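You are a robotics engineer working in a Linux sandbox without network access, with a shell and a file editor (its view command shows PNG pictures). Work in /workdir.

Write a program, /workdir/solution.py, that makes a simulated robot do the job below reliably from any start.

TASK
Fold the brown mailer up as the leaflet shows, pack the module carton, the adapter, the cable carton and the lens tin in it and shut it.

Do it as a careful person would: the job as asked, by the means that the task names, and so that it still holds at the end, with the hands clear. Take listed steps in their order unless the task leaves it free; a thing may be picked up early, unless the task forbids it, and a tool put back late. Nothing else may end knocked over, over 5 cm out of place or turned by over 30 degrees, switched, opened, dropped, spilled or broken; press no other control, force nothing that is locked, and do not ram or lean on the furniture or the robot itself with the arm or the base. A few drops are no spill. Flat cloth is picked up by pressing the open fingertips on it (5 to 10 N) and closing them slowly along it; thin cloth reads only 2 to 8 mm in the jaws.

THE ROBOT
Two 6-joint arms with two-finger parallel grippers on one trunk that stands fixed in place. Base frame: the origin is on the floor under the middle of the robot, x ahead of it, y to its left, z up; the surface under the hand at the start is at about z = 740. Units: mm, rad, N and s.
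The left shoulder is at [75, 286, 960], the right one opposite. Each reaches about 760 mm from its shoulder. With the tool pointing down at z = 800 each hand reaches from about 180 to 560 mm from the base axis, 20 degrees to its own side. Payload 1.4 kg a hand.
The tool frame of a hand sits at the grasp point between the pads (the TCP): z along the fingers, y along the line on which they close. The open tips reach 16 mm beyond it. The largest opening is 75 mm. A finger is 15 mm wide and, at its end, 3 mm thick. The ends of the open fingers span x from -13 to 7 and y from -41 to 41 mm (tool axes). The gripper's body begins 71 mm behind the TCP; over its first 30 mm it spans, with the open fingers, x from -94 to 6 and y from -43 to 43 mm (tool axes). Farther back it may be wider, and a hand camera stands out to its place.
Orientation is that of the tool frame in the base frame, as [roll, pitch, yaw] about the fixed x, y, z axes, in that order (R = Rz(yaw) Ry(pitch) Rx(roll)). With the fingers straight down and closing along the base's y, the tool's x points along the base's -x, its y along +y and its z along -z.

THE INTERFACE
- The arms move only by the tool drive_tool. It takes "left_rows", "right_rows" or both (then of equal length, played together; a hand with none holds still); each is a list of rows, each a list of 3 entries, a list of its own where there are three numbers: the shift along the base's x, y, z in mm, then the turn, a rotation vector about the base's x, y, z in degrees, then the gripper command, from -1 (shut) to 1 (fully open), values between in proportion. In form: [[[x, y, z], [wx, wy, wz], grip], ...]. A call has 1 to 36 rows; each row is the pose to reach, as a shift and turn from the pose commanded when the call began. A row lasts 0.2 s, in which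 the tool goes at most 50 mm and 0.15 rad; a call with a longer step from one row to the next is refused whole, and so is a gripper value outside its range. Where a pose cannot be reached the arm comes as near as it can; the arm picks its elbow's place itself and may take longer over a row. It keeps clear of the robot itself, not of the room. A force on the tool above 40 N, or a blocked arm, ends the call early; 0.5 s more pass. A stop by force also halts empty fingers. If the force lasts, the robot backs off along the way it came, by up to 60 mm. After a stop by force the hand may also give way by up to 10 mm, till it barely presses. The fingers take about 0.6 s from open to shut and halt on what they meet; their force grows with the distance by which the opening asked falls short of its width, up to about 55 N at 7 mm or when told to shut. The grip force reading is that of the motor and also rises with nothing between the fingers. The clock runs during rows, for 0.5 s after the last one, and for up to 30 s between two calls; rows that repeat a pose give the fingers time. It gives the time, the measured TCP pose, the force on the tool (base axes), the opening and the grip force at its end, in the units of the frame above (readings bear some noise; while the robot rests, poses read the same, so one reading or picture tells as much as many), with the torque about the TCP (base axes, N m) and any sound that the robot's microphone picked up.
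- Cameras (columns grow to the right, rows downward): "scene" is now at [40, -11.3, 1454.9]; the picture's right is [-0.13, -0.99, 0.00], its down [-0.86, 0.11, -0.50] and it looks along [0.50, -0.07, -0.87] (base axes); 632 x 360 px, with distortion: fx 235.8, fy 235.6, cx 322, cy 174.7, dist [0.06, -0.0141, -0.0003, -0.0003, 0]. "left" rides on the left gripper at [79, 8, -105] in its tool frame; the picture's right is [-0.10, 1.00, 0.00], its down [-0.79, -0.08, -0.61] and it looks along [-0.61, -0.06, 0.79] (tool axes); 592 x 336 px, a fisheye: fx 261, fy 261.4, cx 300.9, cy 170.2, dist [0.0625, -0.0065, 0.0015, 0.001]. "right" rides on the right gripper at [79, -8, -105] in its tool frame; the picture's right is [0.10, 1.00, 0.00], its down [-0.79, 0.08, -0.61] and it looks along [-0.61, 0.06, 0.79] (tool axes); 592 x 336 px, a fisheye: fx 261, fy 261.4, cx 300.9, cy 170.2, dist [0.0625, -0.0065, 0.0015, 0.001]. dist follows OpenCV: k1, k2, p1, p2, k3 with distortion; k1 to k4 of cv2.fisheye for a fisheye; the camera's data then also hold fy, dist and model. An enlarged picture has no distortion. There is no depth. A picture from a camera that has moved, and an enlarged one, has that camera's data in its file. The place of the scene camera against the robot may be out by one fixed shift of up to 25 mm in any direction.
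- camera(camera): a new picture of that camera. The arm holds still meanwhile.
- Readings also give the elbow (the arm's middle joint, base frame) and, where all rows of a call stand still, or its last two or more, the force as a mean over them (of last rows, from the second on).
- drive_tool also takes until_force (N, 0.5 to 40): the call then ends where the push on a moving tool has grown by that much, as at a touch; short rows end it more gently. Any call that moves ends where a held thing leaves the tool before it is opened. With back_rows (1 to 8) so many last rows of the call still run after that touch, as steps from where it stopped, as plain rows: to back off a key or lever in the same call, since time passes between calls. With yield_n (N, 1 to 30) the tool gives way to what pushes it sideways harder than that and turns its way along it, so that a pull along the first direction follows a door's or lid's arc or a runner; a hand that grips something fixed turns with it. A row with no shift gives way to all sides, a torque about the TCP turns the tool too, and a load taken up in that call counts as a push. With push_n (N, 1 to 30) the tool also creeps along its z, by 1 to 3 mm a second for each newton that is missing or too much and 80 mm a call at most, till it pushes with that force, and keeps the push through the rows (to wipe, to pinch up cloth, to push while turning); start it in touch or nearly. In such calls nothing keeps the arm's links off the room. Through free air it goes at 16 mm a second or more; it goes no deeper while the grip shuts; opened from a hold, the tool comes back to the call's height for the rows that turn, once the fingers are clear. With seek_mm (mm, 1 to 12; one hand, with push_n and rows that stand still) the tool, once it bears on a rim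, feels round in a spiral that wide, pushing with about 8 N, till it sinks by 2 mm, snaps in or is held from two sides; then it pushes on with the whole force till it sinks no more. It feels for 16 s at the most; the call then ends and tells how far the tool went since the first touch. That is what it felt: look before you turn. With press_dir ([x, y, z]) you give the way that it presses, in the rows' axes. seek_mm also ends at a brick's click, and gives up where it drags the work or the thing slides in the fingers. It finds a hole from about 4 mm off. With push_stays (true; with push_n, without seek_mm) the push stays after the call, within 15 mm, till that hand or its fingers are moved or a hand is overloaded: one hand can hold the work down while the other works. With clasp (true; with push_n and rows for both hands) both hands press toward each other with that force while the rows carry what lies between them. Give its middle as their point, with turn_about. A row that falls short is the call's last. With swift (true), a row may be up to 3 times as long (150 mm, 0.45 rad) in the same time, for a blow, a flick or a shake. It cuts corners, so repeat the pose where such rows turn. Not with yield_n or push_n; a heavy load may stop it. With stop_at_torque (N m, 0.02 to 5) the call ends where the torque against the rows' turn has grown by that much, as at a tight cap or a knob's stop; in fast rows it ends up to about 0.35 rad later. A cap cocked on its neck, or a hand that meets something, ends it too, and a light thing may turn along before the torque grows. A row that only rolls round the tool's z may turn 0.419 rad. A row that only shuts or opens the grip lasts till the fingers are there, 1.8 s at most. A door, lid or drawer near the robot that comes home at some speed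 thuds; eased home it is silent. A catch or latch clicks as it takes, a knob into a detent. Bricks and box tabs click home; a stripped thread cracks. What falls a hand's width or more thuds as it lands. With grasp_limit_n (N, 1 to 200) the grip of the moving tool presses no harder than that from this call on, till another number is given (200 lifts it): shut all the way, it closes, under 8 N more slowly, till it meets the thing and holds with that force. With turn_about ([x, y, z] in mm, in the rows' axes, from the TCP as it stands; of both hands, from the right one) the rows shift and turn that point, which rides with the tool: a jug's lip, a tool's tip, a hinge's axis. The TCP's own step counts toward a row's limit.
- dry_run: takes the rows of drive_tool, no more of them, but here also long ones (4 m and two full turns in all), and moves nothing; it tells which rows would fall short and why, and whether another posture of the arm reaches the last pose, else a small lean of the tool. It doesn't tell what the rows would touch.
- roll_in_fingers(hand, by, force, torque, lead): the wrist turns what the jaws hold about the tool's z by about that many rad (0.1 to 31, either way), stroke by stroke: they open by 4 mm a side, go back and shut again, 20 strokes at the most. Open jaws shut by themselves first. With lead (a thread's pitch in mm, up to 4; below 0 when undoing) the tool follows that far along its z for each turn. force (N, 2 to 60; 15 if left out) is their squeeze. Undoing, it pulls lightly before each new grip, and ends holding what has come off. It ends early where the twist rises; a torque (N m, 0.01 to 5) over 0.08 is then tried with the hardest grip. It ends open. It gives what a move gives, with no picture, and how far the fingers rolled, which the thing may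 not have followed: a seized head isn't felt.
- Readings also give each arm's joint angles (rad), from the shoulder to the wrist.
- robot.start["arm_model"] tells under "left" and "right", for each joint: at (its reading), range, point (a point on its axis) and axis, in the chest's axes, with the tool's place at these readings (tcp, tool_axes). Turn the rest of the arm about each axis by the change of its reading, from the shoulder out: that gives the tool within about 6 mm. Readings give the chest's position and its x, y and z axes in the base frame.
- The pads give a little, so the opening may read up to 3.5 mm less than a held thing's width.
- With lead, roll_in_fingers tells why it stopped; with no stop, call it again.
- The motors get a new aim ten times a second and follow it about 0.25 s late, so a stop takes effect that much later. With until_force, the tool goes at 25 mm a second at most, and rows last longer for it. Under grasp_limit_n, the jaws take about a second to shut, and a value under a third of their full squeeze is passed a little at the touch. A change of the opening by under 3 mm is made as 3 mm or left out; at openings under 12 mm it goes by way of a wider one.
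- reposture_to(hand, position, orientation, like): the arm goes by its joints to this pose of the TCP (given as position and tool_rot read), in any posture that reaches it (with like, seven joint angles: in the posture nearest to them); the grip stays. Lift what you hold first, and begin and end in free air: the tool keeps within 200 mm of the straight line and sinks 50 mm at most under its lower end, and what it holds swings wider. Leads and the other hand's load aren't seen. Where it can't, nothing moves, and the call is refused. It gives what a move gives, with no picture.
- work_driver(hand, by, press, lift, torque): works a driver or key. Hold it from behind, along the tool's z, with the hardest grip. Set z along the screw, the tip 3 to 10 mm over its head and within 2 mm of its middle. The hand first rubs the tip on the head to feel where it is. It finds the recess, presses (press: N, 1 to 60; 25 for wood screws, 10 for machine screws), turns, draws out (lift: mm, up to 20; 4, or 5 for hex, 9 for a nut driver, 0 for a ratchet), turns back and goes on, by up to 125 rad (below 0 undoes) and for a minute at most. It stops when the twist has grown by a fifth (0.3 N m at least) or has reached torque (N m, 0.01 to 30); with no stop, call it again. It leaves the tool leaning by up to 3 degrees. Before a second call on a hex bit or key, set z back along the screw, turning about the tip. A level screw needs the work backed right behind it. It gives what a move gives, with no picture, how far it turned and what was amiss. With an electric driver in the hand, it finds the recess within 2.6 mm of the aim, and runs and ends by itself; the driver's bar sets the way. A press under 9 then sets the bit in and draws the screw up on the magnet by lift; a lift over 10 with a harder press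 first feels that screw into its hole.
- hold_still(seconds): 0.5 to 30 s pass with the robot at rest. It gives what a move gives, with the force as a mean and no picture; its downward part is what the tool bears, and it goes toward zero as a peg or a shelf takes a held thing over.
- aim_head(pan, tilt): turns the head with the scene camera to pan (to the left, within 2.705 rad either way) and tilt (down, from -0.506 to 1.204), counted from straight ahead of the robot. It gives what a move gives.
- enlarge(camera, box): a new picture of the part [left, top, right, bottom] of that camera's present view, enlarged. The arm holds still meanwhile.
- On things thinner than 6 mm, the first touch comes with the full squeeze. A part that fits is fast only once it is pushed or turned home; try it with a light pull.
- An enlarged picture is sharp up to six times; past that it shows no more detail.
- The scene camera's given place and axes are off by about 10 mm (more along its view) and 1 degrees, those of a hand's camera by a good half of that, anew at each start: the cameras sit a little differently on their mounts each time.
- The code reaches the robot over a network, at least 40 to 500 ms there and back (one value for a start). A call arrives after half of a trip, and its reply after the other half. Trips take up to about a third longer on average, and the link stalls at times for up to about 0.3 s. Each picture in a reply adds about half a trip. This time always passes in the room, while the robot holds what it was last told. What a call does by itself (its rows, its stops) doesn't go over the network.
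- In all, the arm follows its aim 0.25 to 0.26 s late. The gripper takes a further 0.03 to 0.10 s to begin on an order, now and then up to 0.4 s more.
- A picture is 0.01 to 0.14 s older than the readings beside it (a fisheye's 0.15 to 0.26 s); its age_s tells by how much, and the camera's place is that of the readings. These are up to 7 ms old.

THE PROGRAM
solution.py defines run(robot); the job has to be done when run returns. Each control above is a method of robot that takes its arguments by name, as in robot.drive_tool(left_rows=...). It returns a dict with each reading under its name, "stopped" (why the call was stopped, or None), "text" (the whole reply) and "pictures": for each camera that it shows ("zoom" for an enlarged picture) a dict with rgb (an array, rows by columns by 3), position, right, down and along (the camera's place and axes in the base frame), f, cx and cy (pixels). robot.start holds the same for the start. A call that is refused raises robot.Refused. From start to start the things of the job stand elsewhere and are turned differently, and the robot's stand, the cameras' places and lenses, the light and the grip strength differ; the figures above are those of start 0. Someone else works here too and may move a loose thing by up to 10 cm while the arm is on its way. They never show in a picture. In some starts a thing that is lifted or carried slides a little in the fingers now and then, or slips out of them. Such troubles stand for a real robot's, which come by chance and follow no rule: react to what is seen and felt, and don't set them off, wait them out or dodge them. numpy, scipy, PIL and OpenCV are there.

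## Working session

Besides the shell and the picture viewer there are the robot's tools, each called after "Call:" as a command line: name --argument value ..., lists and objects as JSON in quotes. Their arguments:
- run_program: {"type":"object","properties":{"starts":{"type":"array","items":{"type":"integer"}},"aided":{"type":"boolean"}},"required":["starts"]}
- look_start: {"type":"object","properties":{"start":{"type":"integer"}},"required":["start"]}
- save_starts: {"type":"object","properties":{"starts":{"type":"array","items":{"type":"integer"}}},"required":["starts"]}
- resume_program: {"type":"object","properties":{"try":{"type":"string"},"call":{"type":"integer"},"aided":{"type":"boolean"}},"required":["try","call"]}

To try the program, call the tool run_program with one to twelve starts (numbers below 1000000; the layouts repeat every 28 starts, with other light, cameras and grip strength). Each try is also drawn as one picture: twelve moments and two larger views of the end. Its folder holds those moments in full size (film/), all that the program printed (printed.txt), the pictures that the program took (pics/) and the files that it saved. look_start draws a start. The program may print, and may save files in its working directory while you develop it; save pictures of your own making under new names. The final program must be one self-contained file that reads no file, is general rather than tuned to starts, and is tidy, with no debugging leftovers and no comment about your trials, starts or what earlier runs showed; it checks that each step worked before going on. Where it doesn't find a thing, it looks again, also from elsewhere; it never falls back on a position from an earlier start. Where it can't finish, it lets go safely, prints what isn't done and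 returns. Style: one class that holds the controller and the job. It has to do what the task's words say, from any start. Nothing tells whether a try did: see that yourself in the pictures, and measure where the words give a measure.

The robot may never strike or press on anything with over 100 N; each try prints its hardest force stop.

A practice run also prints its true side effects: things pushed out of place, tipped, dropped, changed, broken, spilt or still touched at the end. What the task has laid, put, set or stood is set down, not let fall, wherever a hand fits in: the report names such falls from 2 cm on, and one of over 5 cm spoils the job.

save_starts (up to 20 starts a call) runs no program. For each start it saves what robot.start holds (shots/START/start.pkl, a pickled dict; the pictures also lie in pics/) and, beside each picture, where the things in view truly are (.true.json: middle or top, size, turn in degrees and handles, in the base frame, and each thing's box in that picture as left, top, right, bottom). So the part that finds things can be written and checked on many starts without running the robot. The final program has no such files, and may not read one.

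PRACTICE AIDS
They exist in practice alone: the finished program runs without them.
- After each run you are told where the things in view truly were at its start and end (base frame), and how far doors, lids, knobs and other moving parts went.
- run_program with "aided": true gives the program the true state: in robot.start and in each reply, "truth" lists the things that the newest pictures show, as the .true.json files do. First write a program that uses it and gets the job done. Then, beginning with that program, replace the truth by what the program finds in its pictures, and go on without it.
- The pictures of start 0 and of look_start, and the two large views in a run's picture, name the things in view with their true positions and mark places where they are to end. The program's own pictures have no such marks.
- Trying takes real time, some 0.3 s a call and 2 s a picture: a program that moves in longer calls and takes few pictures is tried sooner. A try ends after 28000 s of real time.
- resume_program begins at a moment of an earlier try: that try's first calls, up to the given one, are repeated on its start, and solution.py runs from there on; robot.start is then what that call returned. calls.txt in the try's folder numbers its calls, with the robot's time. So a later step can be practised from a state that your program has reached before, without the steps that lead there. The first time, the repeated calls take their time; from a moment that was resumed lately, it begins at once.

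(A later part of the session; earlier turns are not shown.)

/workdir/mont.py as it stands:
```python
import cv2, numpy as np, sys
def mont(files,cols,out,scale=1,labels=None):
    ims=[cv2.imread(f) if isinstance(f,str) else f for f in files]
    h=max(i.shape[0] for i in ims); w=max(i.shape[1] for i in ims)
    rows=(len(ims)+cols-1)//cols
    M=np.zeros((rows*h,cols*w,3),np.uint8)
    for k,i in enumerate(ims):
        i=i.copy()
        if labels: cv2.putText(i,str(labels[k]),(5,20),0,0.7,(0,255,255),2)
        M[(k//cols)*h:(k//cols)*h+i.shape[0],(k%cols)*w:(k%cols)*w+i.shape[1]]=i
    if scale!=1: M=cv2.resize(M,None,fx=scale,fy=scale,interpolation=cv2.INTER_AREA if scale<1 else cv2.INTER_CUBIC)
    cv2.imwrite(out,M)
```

```bash
cd /workdir && cat src/aa_card.py src/c_fold.py src/dev.py build.py fake.py
```

```text
# ---------------------------------------------------------------- the mailer in any state of folding

def both_sides(half):
    return half + [(-u, v) for u, v in half[::-1]]


def make_panels():
    """Each panel on the flat blank, after the one that it hangs on."""
    ear = [(95, 59.3), (142.8, 59.3), (146.3, 63), (146.3, 96.4), (121.6, 110.4), (95, 112.3)]
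    wing = [(87.3, 117.3), (102.8, 122.2), (120.2, 138.6), (135.6, 163.4), (135.6, 200.6), (87.3, 217.8)]
    table = {"floor": (None, (0, 0), (0, 1), both_sides([(98.2, -56.5), (98.2, 56.5)])),
             "front wall": ("floor", (0, -56.5), (0, -1), both_sides([(95, -113.8), (95, -56.5)])),
             "back wall": ("floor", (0, 56.5), (0, 1), both_sides([(95, 56.5), (95, 114.7)])),
             "lid": ("back wall", (0, 114.7), (0, 1), both_sides([(87.3, 114.7), (87.3, 224.2)])),
             "tuck": ("lid", (0, 224.2), (0, 1), both_sides([(82.3, 224.2), (82.3, 254), (76, 270), (61, 276.2)]))}
    for hand, s in SIDE.items():
        for name, parent, hinge, corners in [
                ("front ear", "front wall", 95, np.multiply(ear, (1, -1))),
                ("back ear", "back wall", 95, ear),
                ("wing", "lid", 87.3, wing),
                ("outer wall", "floor", 98.2, [(98.2, -58), (156.2, -58), (156.2, 58), (98.2, 58)]),
                ("wall top", f"{hand} outer wall", 156.2, [(156.2, -53.7), (163.1, -53.7), (163.1, 53.7), (156.2, 53.7)]),
                ("inner wall", f"{hand} wall top", 163.1, [(163.1, -53.6), (218, -50.8), (218, 50.8), (163.1, 53.6)])]:
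            table[f"{hand} {name}"] = (parent, (s * hinge, 0), (s, 0), np.multiply(corners, (s, 1)))
    panels = {}
    for name, (parent, hinge, out, corners) in table.items():
        corners = np.array(corners, float)
        corners = corners[cv2.convexHull(corners.astype(np.float32), returnPoints=False).ravel()]
        points, along, _ = outline_marks(corners, 4.0)
        normals = unit(np.roll(corners, -1, 0) - corners) @ [[0, -1], [1, 0]]
        crease = Crease(np.r_[hinge, 0.0], np.r_[out, 0.0], UP)
        inset = np.outer(np.abs((points - crease.origin) @ crease.out) < 0.1, crease.out)
        panels[name] = Panel(parent, crease, np.c_[corners, 0 * corners[:, 0]],
                             np.c_[normals, -(normals * corners).sum(1)],
                             np.vstack([points + (UP + inset) * CARD / 2, points - UP * CARD / 2]),
                             np.vstack([along, along]))
    return panels


PANELS = make_panels()


def panel_poses(box, folds):
    poses = {None: box}
    for name, panel in PANELS.items():
        origin, out, up = panel.crease
        rotation = turn(np.radians(folds.get(name, 0)) * np.cross(out, up))
        poses[name] = poses[panel.parent] @ pose(rotation, origin - rotation @ origin)
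    return poses


def hanging_on(names):
    """These panels and all that fold along with them."""
    names = list(names)
    for name, panel in PANELS.items():
        if panel.parent in names and name not in names:
            names.append(name)
    return names


def seen_rims(view, poses, names):
    """Pixels on the rims of these panels that no card hides, with the rims' normals there
    and the length of rim that each stands for."""
    points = np.vstack([carry(poses[name], PANELS[name].rim) for name in names])
    along = np.vstack([PANELS[name].along @ poses[name][:3, :3].T for name in names])
    for name, panel in PANELS.items():
        back = invert(poses[name])
        local, eye = carry(back, points), carry(back, view.pose[:3, 3])
        face = np.sign(eye[2]) * (CARD / 2 - 0.2)
        share = (face - local[:, 2]) / (eye[2] - local[:, 2] + 1e-9)
        crossing = local[:, :2] + share[:, None] * (eye - local)[:, :2]
        clear = (share < 0) | ((crossing @ panel.sides[:, :2].T + panel.sides[:, 2]).max(1) > -0.3)
        points, along = points[clear], along[clear]
    pixels = project(view, points)
    tangent = project(view, points + along) - pixels
    return pixels, unit(tangent[:, ::-1] * (1, -1)), np.linalg.norm(tangent, axis=1)


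def make_judge(view, blur):
    """A function that tells how well the picture bears out a pose and state of the mailer."""
    r, g, _ = np.moveaxis(view.rgb.astype(np.float32) + 20, -1, 0)
    layers = cv2.GaussianBlur(np.dstack([np.log(r + g), 2 * np.log(r / g)]), (0, 0), blur)
    slopes = np.dstack([cv2.Scharr(layers, -1, 1, 0), cv2.Scharr(layers, -1, 0, 1)]) * (blur + 0.5) / 1.6
    kind = card_map(view.rgb)
    height, width = np.array(kind.shape) // 2

    def judge(box, folds, ignored=()):
        poses = panel_poses(box, folds)
        pixels, normal, length = seen_rims(view, poses, [name for name in PANELS if name not in ignored])
        if not len(pixels):
            return 0.0
        slope = sample(slopes, pixels[None])[0]
        strength = np.linalg.norm(slope[:, :2] * normal[:, :1] + slope[:, 2:] * normal[:, 1:], axis=1)
        column, row = np.clip(np.round(pixels / 2), 0, (width - 1, height - 1)).astype(int).T
        crowd = np.bincount(row * width + column, length, height * width).reshape(height, width)
        crowd = sample(cv2.GaussianBlur(crowd.astype(np.float32), (0, 0), 1.2), pixels[None] / 2)[0] * 6
        score = (length / np.maximum(crowd, 1) * (strength / (1 + strength) - 0.3)).sum()
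        if ignored:
            return score
        covered = np.zeros(kind.shape, np.uint8)
        for name, panel in PANELS.items():
            cv2.fillConvexPoly(covered, np.int32(project(view, carry(poses[name], panel.corners)) * 16), 1, 8, 4)
        return score + 0.01 * cv2.mean(kind, covered)[0] * cv2.countNonZero(covered)

    return judge


def match_shadow(view, box, folds, turns, reach):
    """The mailer's rough pose near the given one, by matching its shape with the brown in the picture."""
    step, half, eye = 4.0, 75, view.pose[:3, 3]
    corner = box[:2, 3] - reach - half * step
    brown = np.maximum(card_map(top_view(view, corner, [2 * (reach + half * step)] * 2, step, TABLE)), 0)
    best = (0, box)
    for yaw in turns:
        turned, shape = box @ pose(rot_z(yaw)), np.zeros((2 * half + 1,) * 2, np.float32)
        poses = panel_poses(turned, folds)
        for name, panel in PANELS.items():
            rays = carry(poses[name], panel.corners) - eye
            cast = eye + rays * (TABLE - eye[2]) / rays[:, 2:] - box[:3, 3]
            cv2.fillConvexPoly(shape, np.int32(np.round(cast[:, 1::-1] / step)) + half, 1)
        score = cv2.matchTemplate(brown, 2 * shape - cv2.dilate(shape, np.ones((11, 11))), cv2.TM_CCORR) / shape.sum()
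        if score.max() > best[0]:
            cell = np.array(np.unravel_index(score.argmax(), score.shape))
            best = (score.max(), pose(turned[:3, :3], (*((cell + half) * step + corner), box[2, 3])))
    return best


def climb(score, start, steps):
    """Steps along one axis at a time, with ever shorter steps, to where the score is highest."""
    place, best = np.array(start, float), score(start)
    for step in (np.diag(steps), np.diag(steps) / 3):
        for _ in range(12):
            value, index = max((score(place + move), i) for i, move in enumerate([*step, *-step]))
            if value <= best:
                break
            place, best = place + [*step, *-step][index], value
    return place


def fit_mailer(view, box, folds, loose):
    """Score, pose and folds of the mailer; the folds of the loose panels are sought in their ranges."""
    folds = dict(folds)
    for blur in (3.0, 1.5):
        judge = make_judge(view, blur)
        box = box @ slide(*climb(lambda x: judge(box @ slide(*x), folds, hanging_on(loose)),
                                 np.zeros(3), np.array([1, 1, 0.5]) * blur))
    for _ in range(2):
        for name, (low, high) in loose.items():
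            trials = [{name: fold} for fold in np.arange(low, high + 1, 2.5)]
            if name == "lid" and "tuck" in loose:
                trials = [{**trial, "tuck": fold} for trial in trials for fold in (folds["tuck"], 0, 20, 45, 70)]
            folds.update(max(trials, key=lambda trial: judge(box, {**folds, **trial})))
    judge = make_judge(view, 0.8)

    def state(x):
        return box @ slide(*x[:3]), {**folds, **dict(zip(loose, x[3:]))}

    best = state(climb(lambda x: judge(*state(x)), [0, 0, 0, *(folds[name] for name in loose)],
                       [0.8, 0.8, 0.4] + [1.5] * len(loose)))
    return judge(*best), *best

    # ------------------------------------------------------------ working on the mailer

    def at(self, rotation, point, part=(0, 0, 0), push=None, **more):
        """A station in the mailer's frame that brings a part of the hand to a point."""
        if push is not None:
            more["push"] = self.box[:3, :3] @ push
        return dict(pose=self.box @ pose(rotation, np.subtract(point, rotation @ part)), **more)

    def where(self, hand, part=(0, 0, 0)):
        return carry(invert(self.box) @ self.actual(hand), part)

    def on_arc(self, rotation, crease, degrees, radius, part=(0, 0, 0), inward=0, onward=0, **more):
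        """A station on a panel's outer face, pushing toward the crease and on round it."""
        along, normal = swung(crease, degrees)
        return self.at(rotation, crease.origin + radius * along - CARD / 2 * normal, part,
                       onward * normal - inward * along, **more)

    def fold_felt(self, hand, crease, part=(0, 0, 0)):
        """How far a panel is folded whose outer face the hand bears on."""
        arm = self.where(hand, part) - crease.origin
        out, up = arm @ crease.out, arm @ crease.up
        return (np.degrees(np.arctan2(up, out) + CARD / 2 / np.hypot(up, out)) + 90) % 360 - 90

    def hold(self, hand, rotation, point, force, grip=-1):
        """Presses the card to the table."""
        point = np.array([*point, 3.5])
        self.move(**{hand: [self.at(rotation, point + (0, 0, 45), grip=grip), self.at(rotation, point + (0, 0, 10))]})
        self.move(speed=6, **{hand: [self.at(rotation, point), dict(push=(0, 0, -force))]})

    def let_go(self, hand, height=40):
        self.move(speed=10, **{hand: [dict(push=(0, 0, 0)), dict(pose=pose(at=(0, 0, height)) @ self.goal(hand))]})

    def meet_edge(self, hand, rotation, grip, edge, out, force):
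        """Sets a pad on the table beside a flat panel and pushes it against the panel's edge."""
        part, edge, out = pad_tip(rotation, grip, out), np.array([*edge, -1.0]), np.array(out, float)
        self.move(**{hand: [self.at(rotation, edge + 11 * out + (0, 0, 35), part, grip=grip),
                            self.at(rotation, edge + 11 * out + (0, 0, 10), part)]})
        self.move(speed=4, **{hand: [self.at(rotation, edge + 11 * out, part, (0, 0, -2.5)),
                                     self.at(rotation, edge, part, -2 * out - (0, 0, 2.5)),
                                     self.at(rotation, edge, part, -force * out - (0, 0, 1.5))]})
        return part

    def press_fold(self, hand, crease, degrees, part=(0, 0, 0), limit=12, seconds=6):
        """Bears on a panel until it is folded that far, and gives the crease time to set."""
        normal = self.box[:3, :3] @ swung(crease, degrees)[1]
        for _ in range(5):
            short = degrees - self.fold_felt(hand, crease, part)
            self.note('   short', short, self.push[hand] @ normal)
            if short < 3 or self.push[hand] @ normal > limit:
                break
            self.move(speed=3, **{hand: [dict(push=self.push[hand] + normal * min(0.16 * short, 2.5))]})
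        self.reading = self.robot.hold_still(seconds=seconds)
        return self.fold_felt(hand, crease, part)
    def note(self, *a):
        print(f"[{self.robot.n}]", *[np.round(x, 2).tolist() if isinstance(x, (np.ndarray, float, np.floating)) else x for x in a])

    def mark(self, name):
        import pickle
        d = {k: v for k, v in self.__dict__.items() if k != 'robot'}
        d['reading'] = {k: v for k, v in d['reading'].items() if k != 'pictures'}
        d['arms'] = {h: tuple(a) for h, a in d['arms'].items()}; d['true'] = {h: tuple(a) for h, a in d['true'].items()}
        d['scene'] = tuple(d['scene']._replace(rgb=d['scene'].rgb * 0))
        pickle.dump((self.robot.n, d), open(f'mark_{name}.pkl', 'wb'))
        print('MARK', name, 'call', self.robot.n, 'clock', self.reading.get('clock'))

    def state(self, **k):
        pass

    def tell(self, label='', hands=HANDS, pic=False):
        if pic: self.snap()
        shown = self.__dict__.setdefault('shown', {})
        s = ' '.join(f"{k}={v:.0f}" for k, v in sorted(self.robot.fresh.items()) if abs(v - shown.get(k, 0)) > 1.4 or (not hands and abs(v) > 1.4))
        shown.update({k: v for k, v in self.robot.fresh.items() if f'{k}=' in s})
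        m = [x for x in self.robot.truth or [] if x['name'] == 'brown mailer']
        b = f" box{[int(c) for c in m[0]['centre']]} {m[0]['yaw']:.0f} t{m[0]['tilt']}" if m else ''
        if b != shown.get('box'): s += b; shown['box'] = b
        for h in hands:
            B = invert(self.box)
            s += f" | {h[0]} at{np.round(carry(B, self.actual(h)[:3, 3])).astype(int).tolist()} err{np.round(B[:3,:3] @ (self.actual(h)[:3, 3] - self.goal(h)[:3, 3])).astype(int).tolist()} F{np.round(B[:3,:3] @ self.reading[h + '_force']).astype(int).tolist()}"
        print(f"[{self.robot.n}] {label}: {s}".replace(', ', ','))

    def snap(self):
        return self.zoom(carry(self.box, [(-230, -130, 0), (230, -130, 0), (-150, 200, 60), (150, 200, 60)]))


class Proxy:
    def __init__(self, robot, n=0):
        self._r, self.n, self.start, self.Refused, self.truth, self.log = robot, n, robot.start, robot.Refused, robot.start.get('truth'), []
        self.known, self.fresh = {}, {}
    def __getattr__(self, name):
        f = getattr(self._r, name)
        def call(**k):
            self.n += 1
            r = f(**k)
            self.truth = r.get('truth', self.truth)
            if 'truth' in r:
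                self.fresh = {short(x['name']): x['now'] for x in r['truth'] if 'now' in x}; self.known.update(self.fresh)
            self.log.append((self.n, name, k, {a: b for a, b in r.items() if a != 'pictures'}))
            if r.get('stopped') and 'left the tool' not in str(r['stopped']): print(f'[{self.n}] STOP', str(r['stopped'])[:90])
            for line in r['text'].split('\n'):
                if any(w in line.lower() for w in ('sound', 'click', 'thud', 'heard', 'crack')): print(f'[{self.n}] SOUND', line)
            return r
        return call


def run(robot):
    import pickle, base64, zlib, traceback, time
    t0 = time.time()
    if STATE:
        n, d = pickle.loads(zlib.decompress(base64.b64decode(STATE)))
        p = Packer.__new__(Packer); p.__dict__.update(d); p.robot = Proxy(robot, n)
        p.arms = {h: Arm(*a) for h, a in p.arms.items()}; p.true = {h: Arm(*a) for h, a in p.true.items()}; p.scene = View(*p.scene); p.__dict__.setdefault('bias', {h: np.zeros(6) for h in HANDS})
    else:
        p = Packer(Proxy(robot))
    try:
        experiment(p)
    except Exception:
        print('\n'.join(l[:160] for l in traceback.format_exc().splitlines() if 'File' in l or not l.startswith(' '))[-700:])
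    pickle.dump(p.robot.log, open('log.pkl', 'wb'))
    print('real time', round(time.time() - t0), 'cpu', round(time.process_time()))


def mkst(p):
    def st(R, at, push=None, off=(0, 0, 0), **k):
        B = p.box
        if push is not None: k['push'] = B[:3, :3] @ np.array(push, float)
        return dict(pose=B @ pose(R, np.array(at, float) - R @ np.array(off, float)), **k)
    return st

def ang(p, name):
    return p.robot.fresh.get(name, float('nan'))

def short(name):
    name = name.replace('brown mailer ', '')
    for a, b in [('left ', 'l'), ('right ', 'r'), ('lid wing', 'W'), ('wing', 'W'), ('wall top', 'T'), ('outer wall', 'O'), ('inner wall', 'I'), ('front ear', 'fe'), ('back ear', 'be'), ('front wall', 'F'), ('back wall', 'B'), ('tuck flap', 'K'), ('tuck', 'K'), ('lid', 'L')]:
        name = name.replace(a, b)
    return name

LONG = {short(n): n for n in PANELS}
def folds(**k): return {LONG[a]: b for a, b in k.items()}
"""build.py EXPERIMENT [RUN MARK]: dev solution.py (and core.py for offline use)"""
import sys,glob,base64,zlib,pickle
src=''.join(open(f).read() for f in sorted(glob.glob('/workdir/src/[a-z]*_*.py')))+open('/workdir/src/dev.py').read()
open('/workdir/core.py','w').write(src+'\nSTATE=None\n')
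if len(sys.argv)>1:
    st=None
    if len(sys.argv)>3:
        d=glob.glob(f'/workdir/runs/{int(sys.argv[2]):03d}_*')[0]; raw=open(f'{d}/mark_{sys.argv[3]}.pkl','rb').read()
        n,m=pickle.loads(raw)
        if 'true' not in m: m.update(pickle.load(open('/workdir/tmp/cal4.pkl','rb')))
        m.setdefault('folds',{}); raw=pickle.dumps((n,m))
        st=base64.b64encode(zlib.compress(raw)).decode(); print('resume',d,'call',pickle.loads(raw)[0])
    open('/workdir/solution.py','w').write(src+'\n\n'+open(sys.argv[1]).read()+f'\nSTATE={st!r}\n')
"""offline check of solution.py: a perfect robot that only follows its commands.
fake.py [v] [pic:i,j,k]  The experiment may call p.state(F=90,...) to tell the card's angles."""
import sys,runpy,pickle,base64,zlib,numpy as np,os
sys.path.insert(0,'/workdir'); import g3
os.chdir('/workdir/tmp')
g=runpy.run_path('/workdir/solution.py')
n,d=pickle.loads(zlib.decompress(base64.b64decode(g['STATE'])))
P=g['Packer']; p=P.__new__(P); p.__dict__.update(d); p.arms={h:g['Arm'](*a) for h,a in p.arms.items()}; p.true={h:g['Arm'](*a) for h,a in p.true.items()}
p.__dict__.setdefault('bias',{h:np.zeros(6) for h in g3.HANDS})
class R:
    n=0; truth=[]; known={}
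    def hold_still(s,**k): return p.reading
p.robot=R(); frames=[]; A={}
def S(): return {h:(p.goal(h),p.grip[h],p.wanted[h]+p.arms[h].at-p.true[h].at) for h in g3.HANDS}
def send(steps):
    asked={h:[st[h] for st in steps] for h in steps[0]}
    for h,rows in asked.items():
        p.sent[h],p.grip[h]=rows[-1]
        q=np.zeros(7); q[g['JOINTS']]=p.wanted[h]; p.reading[h+'_joint angles']=q
    frames.append((S(),dict(A),p.box.copy())); cmd={h:(p.sent[h],p.grip[h],g['inverse'](p.arms[h],p.sent[h],p.wanted[h],0)) for h in g3.HANDS}; gap=g3.hands_gap(cmd); bg=min(g3.body_gap(h,*v) for h,v in cmd.items())
    if 'v' in sys.argv or gap<20 or bg<15: print(len(frames)-1,*[f"{h[0]}{len(r)} {np.round(p.wanted[h],1)}" for h,r in asked.items()],g3.report(*frames[-1],lim=2),f'cmd {gap:.0f} body {bg:.0f}')
p.send=send; p.tell=p.mark=p.snap=p.look=p.inspect=lambda *a,**k:None
p.state=lambda **k:A.update(k)
G=g['experiment'].__globals__; G['refit']=lambda p:p.park(); G['ang']=lambda p,n:float(A.get(n,0.))
try: g['experiment'](p); print('ok',len(frames))
finally:
    for a in sys.argv:
        if a.startswith('pic:'): g3.show([frames[int(i)] for i in a[4:].split(',')])
```

```bash
cd /workdir && cat x.py; echo ------; cat g3.py; echo -----; cat vz.py
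```

```text
def steady(p,h):
    R=tilt(h,20,27); s=SIDE[h]
    p.move(**{h:[p.at(R,(s*70,-30,120),grip=-1),p.at(R,(s*22,-5,70))]}); p.hold(h,R,(s*22,-5),14)
def ears(p,h):
    s=SIDE[h]; n=h[0]
    ear=Crease(np.array([s*95,56.5,11]),(s,0,0),(0,-1,0))
    p.move(**{h:[p.at(tilt(h,48,5),(s*190,80,70),grip=-1),p.at(tilt(h,48,0),(s*175,92,25)),p.at(tilt(h,48,0),(s*136,90,12))]})
    for e,r,o,a,b,c in [(-10,41,5,48,0,0),(20,41,5,48,0,0),(55,40,4,46,12,0),(90,39,3,45,28,0),(120,39,4,35,38,20),(143,39,5,25,42,20),(154,39,5,22,42,20)]:
        along,normal=swung(ear,e); p.state(**{n+'be':max(e,-9)})
        p.move(speed=9,**{h:[p.at(tilt(h,a,b,c),ear.origin+r*along-(o+1.5)*normal,push=(0.8 if e<130 else 1.5)*normal)]})
    p.robot.hold_still(seconds=3); p.state(**{n+'be':80})
    p.move(speed=15,**{h:[p.at(tilt(h,30,35,10),(s*72,2,25),push=(0,0,0)),p.at(tilt(h,30,30,10),(s*85,-10,75))]}); p.tell('be',[])
    ear=Crease(np.array([s*95,-56.5,11]),(s,0,0),(0,1,0))
    p.move(**{h:[p.at(tilt(h,40,20,90),(s*140,-88,80)),p.at(tilt(h,44,20,90),(s*136,-86,12))]})
    for e,r,o,b in [(-10,41,3,20),(20,41,3,20),(55,40,4,15),(90,39,4,8),(120,39,4,2),(150,39,4,0)]:
        along,normal=swung(ear,e); p.state(**{n+'fe':max(e,-9)})
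        p.move(speed=9,**{h:[p.at(tilt(h,45,b,90),ear.origin+r*along-(o+1.5)*normal,push=0.8*normal)]})
    p.robot.hold_still(seconds=3)
    p.state(**{n+'fe':85}); p.move(speed=12,**{h:[p.at(tilt(h,35,5,90),(s*70,-14,35),push=(0,0,0)),p.at(tilt(h,35,10,90),(s*85,-14,85))]}); p.tell('fe',[])
def nudges(p,h):
    s=SIDE[h]; R=tilt(h,25,10,90)
    p.move(**{h:[p.at(R,(s*75,-88,85),grip=-1),p.at(R,(s*70,-82,42))]})
    p.state(F=90); p.move(speed=6,**{h:[p.at(R,(s*70,-60,42),push=(0,1.5,0))]})
    p.move(speed=12,**{h:[p.at(R,(s*70,-80,42),push=(0,0,0)),p.at(R,(s*100,-80,90))]})
    R=lean(40,s*90)
    p.move(**{h:[p.at(tilt(h,35,10,30),(s*190,0,80)),p.at(R,(s*180,100,45)),p.at(R,(s*80,95,42))]})
    p.state(B=90); p.move(speed=6,**{h:[p.at(R,(s*70,66,42),push=(0,-1.5,0))]})
    p.move(speed=12,**{h:[p.at(R,(s*80,92,42),push=(0,0,0))]}); p.move(**{h:[p.at(R,(s*190,95,50))]}); p.tell('left B',[])
def aside(p,h):
    s=SIDE[h]; p.let_go(h,75); p.move(**{h:[p.at(tilt(h,30,15),(s*190,-20,110))]})
def edge_fold(p,h,crease,radius,degrees,N,f,back,first=7):
    out=np.array(crease.out,float); R=tilt(h,-1,-2,-2); edge=crease.origin+(radius+3)*out-(0,0,1)
    def st(a,share=1):
        along,normal=swung(crease,a)
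        return p.at(tilt(h,-1,-2,np.interp(a,(50,100),(-2,-62))),crease.origin+radius*along+3*np.cos(np.radians(min(a,90)))*out,push=share*(f*min(1,0.15+a/45)*normal-np.interp(a,(20,50),(first,N))*along))
    for attempt in range(3):
        p.move(**{h:[p.at(R,edge+11*out+(0,0,45),grip=-1,push=(0,0,0)),p.at(R,edge+11*out+(0,0,10))]})
        p.move(speed=4,**{h:[p.at(R,edge+11*out,push=(0,0,-2.5)),p.at(R,edge,push=-2*out-(0,0,2.5)),p.at(R,edge,push=-(first+1)*out-(0,0,1.5))]}); p.tell('edge',[h])
        p.move(speed=7,**{h:[st(a) for a in (12,25,38,50)]}); arm=p.where(h)-crease.origin; r=np.hypot(arm@out,arm[2]); p.tell(f'start r={r:.1f}',[h])
        if r>radius-9: break
    for part in np.array_split(np.linspace(50,degrees,7)[1:],2):
        p.move(speed=7,**{h:[st(a) for a in part]}); p.tell(f'arc {part[-1]:.0f}',[h])
    p.robot.hold_still(seconds=3)
    p.move(speed=10,**{h:[st(a,k) for a,k in zip(np.linspace(degrees,back,4)[1:],(0.8,0.6,0.3))]})
    p.move(speed=12,**{h:[p.at(R,crease.origin+(radius+25)*swung(crease,back)[0],push=(0,0,0))]}); p.tell('off',[])
def roll(p,h):
    s=SIDE[h]; n=h[0]; out=np.array([s,0,0]); V=-26
    O=Crease(np.array([s*98.2,V,0]),out,(0,0,1))
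    def on(o,t,r,off=0): return O.origin+58*swung(O,o)[0]+r*swung(O,o+t)[0]-off*swung(O,o+t)[1]
    edge_fold(p,h,Crease(np.array([s*156.2,-30,0]),out,(0,0,1)),64.5,128,5.5,1.8,75); p.mark('creased'+n)
    p.state(**{n+'T':65}); R=tilt(h,22,18)
    p.move(speed=12,**{h:[p.at(R,on(0,68,80),grip=0.2),p.at(R,on(0,68,38))]}); 
    p.move(speed=8,**{h:[dict(grip=-1,rows=4),dict(rows=2)]}); p.tell(f'pinch {p.reading[h+"_finger_gap"]}',[h])
    if p.robot.truth and p.reading[h+"_finger_gap"]<1: raise Trouble('missed')
    for o,t in [(15,78),(40,88),(72,98)]:
        p.state(**{n+'O':o,n+'T':t-o}); p.move(speed=8,**{h:[p.at(tilt(h,90-t,20),on(o,t-o,38),push=1.5*swung(O,o)[1])]})
    p.tell('carry',[h]); p.robot.hold_still(seconds=2)
    p.state(**{n+'O':38,n+'T':56}); p.move(speed=12,**{h:[p.at(tilt(h,0,20),on(45,50,40),push=(0,0,0)),dict(grip=0.3,rows=3),p.at(tilt(h,10,20),(s*140,V,122))]})
    def cage(u,w,a,gap,push=(0,0,0),**k):
        R=tilt(h,a,18); g=gap/38-1; return p.at(R,(s*u,V,w),pad_tip(R,g,out),np.multiply(push,(s,1,1)),grip=g,**k)
    p.move(speed=20,**{h:[cage(215,95,35,48),cage(200,38,44,48)]})
    for u,w,a,gap,f,d,o,t,i in [(160,36,44,48,0.7,0,48,72,0),(125,39,44,48,1.2,0,60,80,0),(102,47,40,48,1.4,0,87,63,0),(101.5,35,30,48,1.2,1,88,88,3),(101,26,12,40,1,1.5,88,90,42),(101,14,3,38,0.5,2.5,88,90,52),(101,5,-2,36,0,3,90,90,60),(101,4,-3,27,0,1.5,90,90,70),(101,4,-3,19,0,1,90,80,90),(101,4,-3,13,0,1,90,80,95),(102.5,14,-8,13,0,-1,90,90,90),(102.5,2,-8,13,0,3,90,90,90)]:
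        p.state(**{n+'O':o,n+'T':t,n+'I':i}); p.move(speed=6,**{h:[cage(u,w,a,gap,(-f,0,-d),rows=3),dict(rows=1)]}); w in(47,2) and p.tell(f'cage {u} {w} {p.reading[h+"_finger_gap"]}',[h])
    p.move(speed=12,**{h:[dict(grip=-0.4,rows=3,push=(0,0,0)),p.at(tilt(h,0,18),(s*94.7,V,80))]}); p.tell('rolled',[]); p.mark('rolled'+n)
    R=tilt(h,5,15)
    p.move(speed=12,**{h:[p.at(R,(s*93,-10,80),grip=-1)]}); p.move(speed=5,**{h:[p.at(R,(s*93,-10,60)),dict(push=(0,0,-10))]}); p.tell('seat',[h])
    p.let_go(h,25); p.tell('seated',[])
def wing(p,h):
    s=SIDE[h]; n=h[0]; c=Crease(np.array([s*87.3,56,108]),(s,0,0),(0,-1,0))
    p.move(**{h:[p.at(tilt(h,50,5),(s*200,30,120),grip=-1),p.at(tilt(h,55,-2),(s*175,85,112)),p.at(tilt(h,55,-2),(s*125,80,108))]})
    for part in ([(0,55,-2,0,1.5),(20,55,-2,0,2.5),(50,55,2,0,2.5),(90,55,20,0,2.5)],[(130,50,45,20,2.5)],[(150,47,54,40,2.5),(172,45,58,50,2.5)],[(176,45,58,50,4)]):
        way=[]
        for e,a,b,k,f in part:
            R=tilt(h,a,b,k); way.append(p.on_arc(R,c,e,37,tip_corner(R,swung(c,e)[1]),-0.4,f))
        p.state(**{n+'W':e}); p.move(speed=8,**{h:way})
    p.robot.hold_still(seconds=3); p.state(**{n+'W':95})
    p.move(speed=12,**{h:[p.at(tilt(h,40,45,30),(s*64,0,108),push=(0,0,0)),p.at(tilt(h,40,30,10),(s*110,-25,115))]}); p.tell('wing',[])
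def steady_wall(p,h):
    s=SIDE[h]; R=tilt(h,55,3); g=11/38-1; top=pad_tip(R,g,(0,0,1))
    p.move(**{h:[p.at(R,(s*135,-15,95),grip=g),p.at(R,(s*106,-8,64),top)]}); p.settle(h,2)
    p.move(speed=4,**{h:[p.at(R,(s*92,-8,64),top)]}); p.tell('beside',[h])
    p.move(speed=4,**{h:[p.at(R,(s*92,-8,59),top,push=(0,0,-3))]}); p.tell('on',[h]); p.move(speed=6,**{h:[dict(push=p.box[:3,:3]@(-s*2,0,-14))]}); p.tell('wall',[h])
    if p.where(h,top)[2]<50: raise Trouble('off the wall')
def corner(L,K,r,off=0):
    lid=Crease(np.array([0,57.5,58.2]),(0,0,1),(0,-1,0)); along,normal=swung(lid,L+K)
    return lid.origin+109.5*swung(lid,L)[0]+r*along-off*normal,along,normal
def tuck(p,h):
    s=SIDE[h]; U=np.array([s*28,0,0])
    def at(a,L,K,r,**k): p.state(L=L,K=K); return p.at(tilt(h,0,a,90),corner(L,K,r)[0]+U,**k)
    p.move(**{h:[p.at(tilt(h,10,45,60),(s*60,-30,200),grip=0.8),at(30,2,0,64)]}); p.move(speed=12,**{h:[at(25,2,0,14)]})
    p.move(speed=8,**{h:[at(25,0,25,12,grip=-1,rows=5),dict(rows=2)]}); p.tell(f'pinch {p.reading[h+"_finger_gap"]}',[h])
    p.move(speed=10,**{h:[at(55,-3,58,12),at(85,-6,91,12)]}); p.tell('folded',[h]); p.robot.hold_still(seconds=3)
    p.move(speed=10,**{h:[at(50,4,46,12)]}); p.move(speed=12,**{h:[dict(grip=-0.3,rows=3),at(50,4,46,70)]}); p.tell('tuck',[])
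def shut(p,h):
    s=SIDE[h]; U=np.array([s*10,0,0]); ahead=np.array([0,1,0])
    def st(L,K,r,a,gap,f=0,g=0,far=0,off=1.5,**k):
        pt,along,normal=corner(L,K,r,off); p.state(L=L,K=K); R=tilt(h,0,a,90); grip=gap/38-1
        lidn=corner(L,0,0)[2]
        return p.at(R,pt+U,pad_tip(R,grip,-ahead)*(1+3/gap*(L+K<90+a)),push=f*normal+g*along+far*lidn,grip=grip,**k)
    def both(L,K,r,d,f,far):
        near=corner(L,K,r,1.5)[0]; q=corner(L,0,-d,1.5)[0]-near
        return st(L,K,r,np.degrees(np.arctan2(q[2],q[1])),np.linalg.norm(q),f,0,far)
    L0,K0=p.folds['lid'],p.folds['tuck']
    p.move(speed=15,**{h:[st(L0,K0,55,30,66,off=35),st(L0,K0,41,25,66,off=12)]}); p.settle(h,1.5); p.tell('above',[h])
    for w in [(L0,K0,41,25,66,0.3),(12,65,41,22,66,1.8,-0.3),(25,80,41,20,66,2.6,-0.3),(40,88,41,15,62,2.7)]:
        p.move(speed=7,**{h:[st(*w)]}); p.tell(f'near {w[0]:.0f} {w[1]:.0f}',[h])
    grip=53/38-1; far=pad_tip(tilt(h,0,0,90),grip,ahead)
    def lid(L,K,a,v,w): p.state(L=L,K=K); return p.at(tilt(h,0,a,90),corner(L,0,-46,1.5)[0]+U,far,push=(0,v,w),grip=grip,rows=4)
    def felt(): q=p.where(h,far)-(0,57.5,58.2); return np.degrees(np.arctan2(-q[1],q[2]))+1.3
    for w in [(48,98,7,2,-1.5),(55,105,14,1.5,-2.5),(62,107,20,1.2,-3.5),(68,104,20,1,-4)]:
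        p.move(speed=5,**{h:[lid(*w)]}); p.tell(f'both {w[0]} felt {felt():.0f}',[h])
    for f in (5,6,7.5):
        if felt()>66: break
        p.move(speed=5,**{h:[lid(68,104,20,0.5,-f)]}); p.tell(f'more felt {felt():.0f}',[h])
    p.mark('entered')
    for w in [(74,99,13,-0.5,-5),(82,94,3,-0.5,-6),(90,90,-4,0,-8)]:
        p.move(speed=5,**{h:[lid(*w)]}); p.tell(f'press {w[0]} felt {felt():.0f}',[h])
    p.robot.hold_still(seconds=5)
    p.let_go(h,50); p.tell('shut',[])
TRAY=dict(F=89,B=89,L=2,lfe=90,rfe=90,lbe=90,rbe=90,lO=90,lT=88,lI=92,rO=90,rT=88,rI=92)
def experiment(p):
    p.state(**TRAY,lW=95,rW=95); p.folds=folds(**TRAY,lW=95,rW=95,K=0)
    p.folds.update(folds(L=7,K=43))
    shut(p,'right')
    p.let_go('left'); p.park(); p.robot.hold_still(seconds=10); p.folds.update(folds(L=88,K=90)); p.inspect(folds(L=(30,92),K=(0,110))); p.tell('end',[]); p.mark('end')
------
"""offline geometry: hands, arms, card; clearances and pictures"""
from core import *
from scipy.spatial import ConvexHull, cKDTree
import pickle
np.set_printoptions(precision=2,suppress=True,linewidth=200)
_d=pickle.load(open('/workdir/shots/4/start.pkl','rb'))
ARM={h:make_arm(_d['arm_model'][h],np.array(_d['chest position'])) for h in HANDS}
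SEC=[(16,-6,6,3),(4,-16,6,4.5),(-5,-24,6,6),(-16,-34,6,9),(-25,-44,6,12),(-36,-56,6,16),(-46,-75,6,20),(-52,-94,6,21),(-66,-94,6,22)]
def boxv(x,y,z): return np.array([(a,b,c) for a in x for b in y for c in z],float)
def cyl(a,b,r,n=12):
    a,b=np.array(a,float),np.array(b,float); z=unit(b-a); x=unit(np.cross(z,[0.3,0.5,0.81])); y=np.cross(z,x); t=np.arange(n)*2*np.pi/n
    ring=r*(np.outer(np.cos(t),x)+np.outer(np.sin(t),y)); return np.r_[a+ring,b+ring]
def surf(V,step):
    out=[V]
    for s in ConvexHull(V).simplices:
        T=V[s]; e=[np.linalg.norm(T[(i+1)%3]-T[(i+2)%3]) for i in range(3)]; k=int(np.argmin(e)); a,b,c=T[k],T[(k+1)%3],T[(k+2)%3]
        for t in np.linspace(0,1,int(max(e)/step)+2)[1:]:
            p,q=a+(b-a)*t,a+(c-a)*t; out.append(np.linspace(p,q,int(np.linalg.norm(p-q)/step)+2))
    P=np.vstack(out); return P[np.unique(np.round(P/(0.6*step)),axis=0,return_index=True)[1]] if step>2 else P[np.unique(np.round(P/0.9),axis=0,return_index=True)[1]]
FING=[np.r_[boxv(a[1:3],(0,a[3]),(a[0]-16,)),boxv(b[1:3],(0,b[3]),(b[0]-16,))] for a,b in zip(SEC,SEC[1:])]
FP=np.vstack([surf(V,1.5 if i<1 else 2.5 if i<4 else 4) for i,V in enumerate(FING)])
def body(h):
    s=-SIDE[h]
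    return [boxv((-94,6),(-43,43),(-82,-111)),cyl((-44,0,-111),(-44,0,-175),30),boxv((75,97),(8*s-12,8*s+12),(-122,-146)),cyl((0,0,-135),(80,8*s,-138),6,6)]
BP={h:np.vstack([surf(V,5) for V in body(h)]) for h in HANDS}
def half(grip): return (grip+1)/2*38
def hand_pieces(h,G,grip):
    P=[(V+(0,half(grip),0))*(1,s,1) for V in FING for s in(1,-1)]+body(h)
    return [carry(G,V) for V in P]
def hand_points(h,G,grip):
    return carry(G,np.r_[FP+(0,half(grip),0),(FP+(0,half(grip),0))*(1,-1,1),BP[h]])
def arm_caps(h,q,arm=None):
    tip,P,A=chain(arm or ARM[h],q)
    c=carry(tip,(-44,0,-183))
    return [(P[1],P[2],38),(P[2],P[3],30),(P[3]-A[3]*15,P[3]+A[3]*15,32),(P[3],P[4],28),(P[4]+A[4]*-5,c+(c-P[4])*0.3,30)]
def arm_points(h,q,arm=None):
    out=[]
    for a,b,r in arm_caps(h,q,arm):
        n=int(np.linalg.norm(b-a)/10)+2; ring=cyl(a,b,r,16)[:16]-a
        out+=[(np.linspace(a,b,n)[:,None]+ring).reshape(-1,3)]
    return np.vstack(out)
# ---- card
def mir(P,s): return np.array(P,float)*(s,1)
def sym(P): P=np.array(P,float); return np.r_[P,P[::-1]*(-1,1)]
PAN={'floor':(None,None,None,sym([(96.7,-55),(96.7,55)])),
 'F':('floor',(0,-56.5),(-1,0),sym([(95,-57),(95,-113.8)])),
 'B':('floor',(0,56.5),(1,0),sym([(95,57),(95,114)])),
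 'L':('B',(0,114.7),(1,0),sym([(87.3,115),(87.3,224)])),
 'K':('L',(0,224.2),(1,0),sym([(82.3,225),(82.3,254),(76,270),(61,276.2)]))}
for n,s in(('l',-1),('r',1)):
    ear=[(95.5,59.3),(142.8,59.3),(146.3,63),(146.3,96.4),(121.6,110.4),(95.5,112.3)]
    PAN[n+'fe']=('F',(95*s,0),(0,-s),mir(ear,s)*(1,-1)); PAN[n+'be']=('B',(95*s,0),(0,-s),mir(ear,s))
    PAN[n+'O']=('floor',(98.2*s,0),(0,-s),mir([(98.5,-58),(156.2,-58),(156.2,58),(98.5,58)],s))
    PAN[n+'T']=(n+'O',(156.2*s,0),(0,-s),mir([(156.2,-53.7),(163.1,-53.7),(163.1,53.7),(156.2,53.7)],s))
    PAN[n+'I']=(n+'T',(163.1*s,0),(0,-s),mir([(163.1,-53.6),(218,-50.8),(218,50.8),(163.1,53.6)],s))
    PAN[n+'W']=('L',(87.3*s,0),(0,-s),mir([(87.5,117.3),(102.8,122.2),(120.2,138.6),(135.6,163.4),(135.6,200.6),(87.5,217.8)],s))
def panel_poses(A):
    out={}
    for n,(par,pt,ax,poly) in PAN.items():
        if par is None:
            R=rot_x(-A.get('tilt',0)); p=np.array([0,56.5,0]); out[n]=pose(R,p-R@p); continue
        R=turn(np.radians(A.get(n,0))*np.r_[ax,0.]); p=np.r_[pt,0.]; out[n]=out[par]@pose(R,p-R@p)
    return out
EQ={n:ConvexHull(v[3]).equations for n,v in PAN.items()}
def card_gaps(P,A,B=np.eye(4)):
    """signed distance of points to each panel"""
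    out={}
    for n,M in panel_poses(A).items():
        Q=carry(invert(B@M),P); a=(Q[:,:2]@EQ[n][:,:2].T+EQ[n][:,2]).max(1); b=np.abs(Q[:,2])-1.5
        out[n]=np.where((a>0)&(b>0),np.hypot(a,b),np.maximum(a,b))
    return out
def card_pieces(A,B): return [carry(B@M,np.r_[np.c_[PAN[n][3],PAN[n][3][:,0]*0+1.5],np.c_[PAN[n][3],PAN[n][3][:,0]*0-1.5]]) for n,M in panel_poses(A).items()]
def ik(h,G,margin=0.08,arm=None):
    s=SIDE[h]
    for q0 in ([0.4*s,0.9,1.3,0.9,1.57,0.],[0.6*s,0.8,2.2,-0.5,1.57,0.]):
        q=inverse(arm or ARM[h],G,np.array(q0),margin)
        if q is not None: return q
def hands_gap(S,arms=ARM):
    P={h:np.r_[hand_points(h,G,g)[::3],arm_points(h,q,arms[h])] for h,(G,g,q) in S.items()}
    return cKDTree(P['left']).query(P['right'])[0].min()
def body_gap(h,G,g,q):
    P=np.r_[hand_points(h,G,g)[::3],arm_points(h,q)]; P=P[np.linalg.norm(P-(60,-300*SIDE[h],960),axis=1)>120]
    d=np.abs(P-(0,0,890))-(135,380,25); return np.linalg.norm(np.maximum(d,0),axis=1).min()+min(d.max(1).min(),0)
def report(S,A,B,lim=6):
    """S: hand -> (pose, grip, q)"""
    s=''
    for h,(G,g,q) in S.items():
        P=hand_points(h,G,g)
        if q is not None: P=np.r_[P,arm_points(h,q)]
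        s+=f' {h[0]}:'+('' if q is not None else 'NOIK ')
        for n,d in card_gaps(P,A,B).items():
            if d.min()<lim: s+=f"{n}={d.min():.1f}(z{carry(invert(G),P[d.argmin()])[2]:.0f}) "
        if P[:,2].min()-B[2,3]+1.5<lim: s+=f'table={P[:,2].min()-B[2,3]+1.5:.1f} '
    if len(S)==2 and all(v[2] is not None for v in S.values()): s+=f' hands {hands_gap(S):.0f}'
    return s
def render(pieces,B,az,el,scale=1.0,size=(420,340),centre=(0,10,60)):
    """orthographic, z-buffered; az 0 looks from the robot"""
    f=np.array([np.sin(np.radians(-az))*np.cos(np.radians(el)),np.cos(np.radians(az))*np.cos(np.radians(el)),-np.sin(np.radians(el))])
    r=np.array([np.cos(np.radians(az)),np.sin(np.radians(az)),0]); R=np.array([r,np.cross(f,r),f])
    im=np.full((size[1],size[0],3),235,np.uint8); Z=np.full(im.shape[:2],1e9,np.float32)
    for V,col in pieces:
        Q=(carry(invert(B),V)-centre)@R.T*scale+(size[0]/2,size[1]/2,0); H=ConvexHull(Q,qhull_options='QJ')
        for s,e in zip(H.simplices,H.equations):
            if e[2]>-0.02: continue
            T=Q[s]; x0,y0=np.maximum(np.floor(T[:,:2].min(0)),0).astype(int); x1,y1=np.minimum(np.ceil(T[:,:2].max(0))+1,size).astype(int)
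            if x1<=x0 or y1<=y0: continue
            m=np.zeros((y1-y0,x1-x0),np.uint8); cv2.fillConvexPoly(m,np.int32((T[:,:2]-(x0,y0))*16),1,8,4)
            X,Y=np.meshgrid(np.arange(x0,x1),np.arange(y0,y1)); z=np.clip(-(e[0]*X+e[1]*Y+e[3])/e[2],T[:,2].min(),T[:,2].max())
            k=(m>0)&(z<Z[y0:y1,x0:x1]); Z[y0:y1,x0:x1][k]=z[k]; im[y0:y1,x0:x1][k]=np.clip(np.array(col)*(0.62+0.38*(e[:3]@unit([0.4,-0.6,-0.7]))),0,255)
    E=np.zeros(Z.shape,bool); E[1:]|=np.abs(np.diff(Z,axis=0))>6; E[:,1:]|=np.abs(np.diff(Z,axis=1))>6; im[E]//=3
    return im
def scene(S,A,B):
    P=[(V,(110,170,230)) for V in card_pieces(A,B)]
    for h,(G,g,q) in S.items():
        col=(230,140,110) if h=='left' else (120,200,120)
        P+=[(V,col) for V in hand_pieces(h,G,g)]
        if q is not None: P+=[(cyl(a,b,r,10),(215,215,215)) for a,b,r in arm_caps(h,q)[1:]]
    return P
def show(frames,views=((0,20),(90,0)),cols=None,scale=0.8,out='/workdir/tmp/a.png',**k):
    from mont import mont
    ims=[render(scene(S,A,B),B,*v,scale=scale,**k) for S,A,B in frames for v in views]
    mont(ims,cols or min(len(ims),4),out,1,[i//len(views) for i in range(len(ims))])
def BOX(x=440,y=0,yaw=-90): return pose(rot_z(yaw),(x,y,741.5))
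def hs(B,h,R,at,g=-1,off=(0,0,0)):
    G=B@pose(R,np.array(at,float)-R@np.array(off,float)); return (G,g,ik(h,G))
if __name__=='__main__':
    B=BOX(469,-13,-95); fr=[]
    for A,l,r in [({},(aim((0.2,0,-1),(-1,0,0)),(10,10,1.5),1),(aim((0,0.12,-1),(1,0,0)),(30,-126,25),-1)),
                  (dict(F=90,B=90,lfe=90,rfe=90,lbe=90,rbe=90,lO=90,lT=90,lI=90,rO=45,L=20,K=60,lW=80),(aim((0.3,0,-1),(0,-1,0)),(-30,0,1.5),-1),(aim((-0.4,0,-1),(0,-1,0)),(190,0,80),-1))]:
        S={'left':hs(B,'left',*l),'right':hs(B,'right',*r)}; print(report(S,A,B)); fr.append((S,A,B))
    show(fr)
-----
from core import *
import pickle,json,time
from mont import mont
np.set_printoptions(precision=1,suppress=True,linewidth=200)
LONG={short(n if n!='tuck' else 'tuck flap').replace('wing','W'):n for n in PANELS}
def folds(**k): return {LONG[a]:b for a,b in k.items()}
def load(f,fix):
    d=json.load(open(f[:-3]+'json')); d['rgb']=cv2.imread(f)[...,::-1].copy(); v=make_view(d); return v._replace(pose=v.pose@fix)
def draw(v,box,F,k=2):
    im=cv2.resize(v.rgb[...,::-1],None,fx=k,fy=k,interpolation=cv2.INTER_CUBIC)
    for p in seen_rims(v,panel_poses(box,F),list(PANELS))[0]: cv2.circle(im,np.int32((p+0.5)*k*16-8).tolist(),10,(255,255,0),-1,cv2.LINE_AA,4)
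    return im
TRAY=dict(F=89,B=89,L=2,lfe=90,rfe=90,lbe=90,rbe=90,lO=90,lT=88,lI=92,rO=90,rT=88,rI=92)
```

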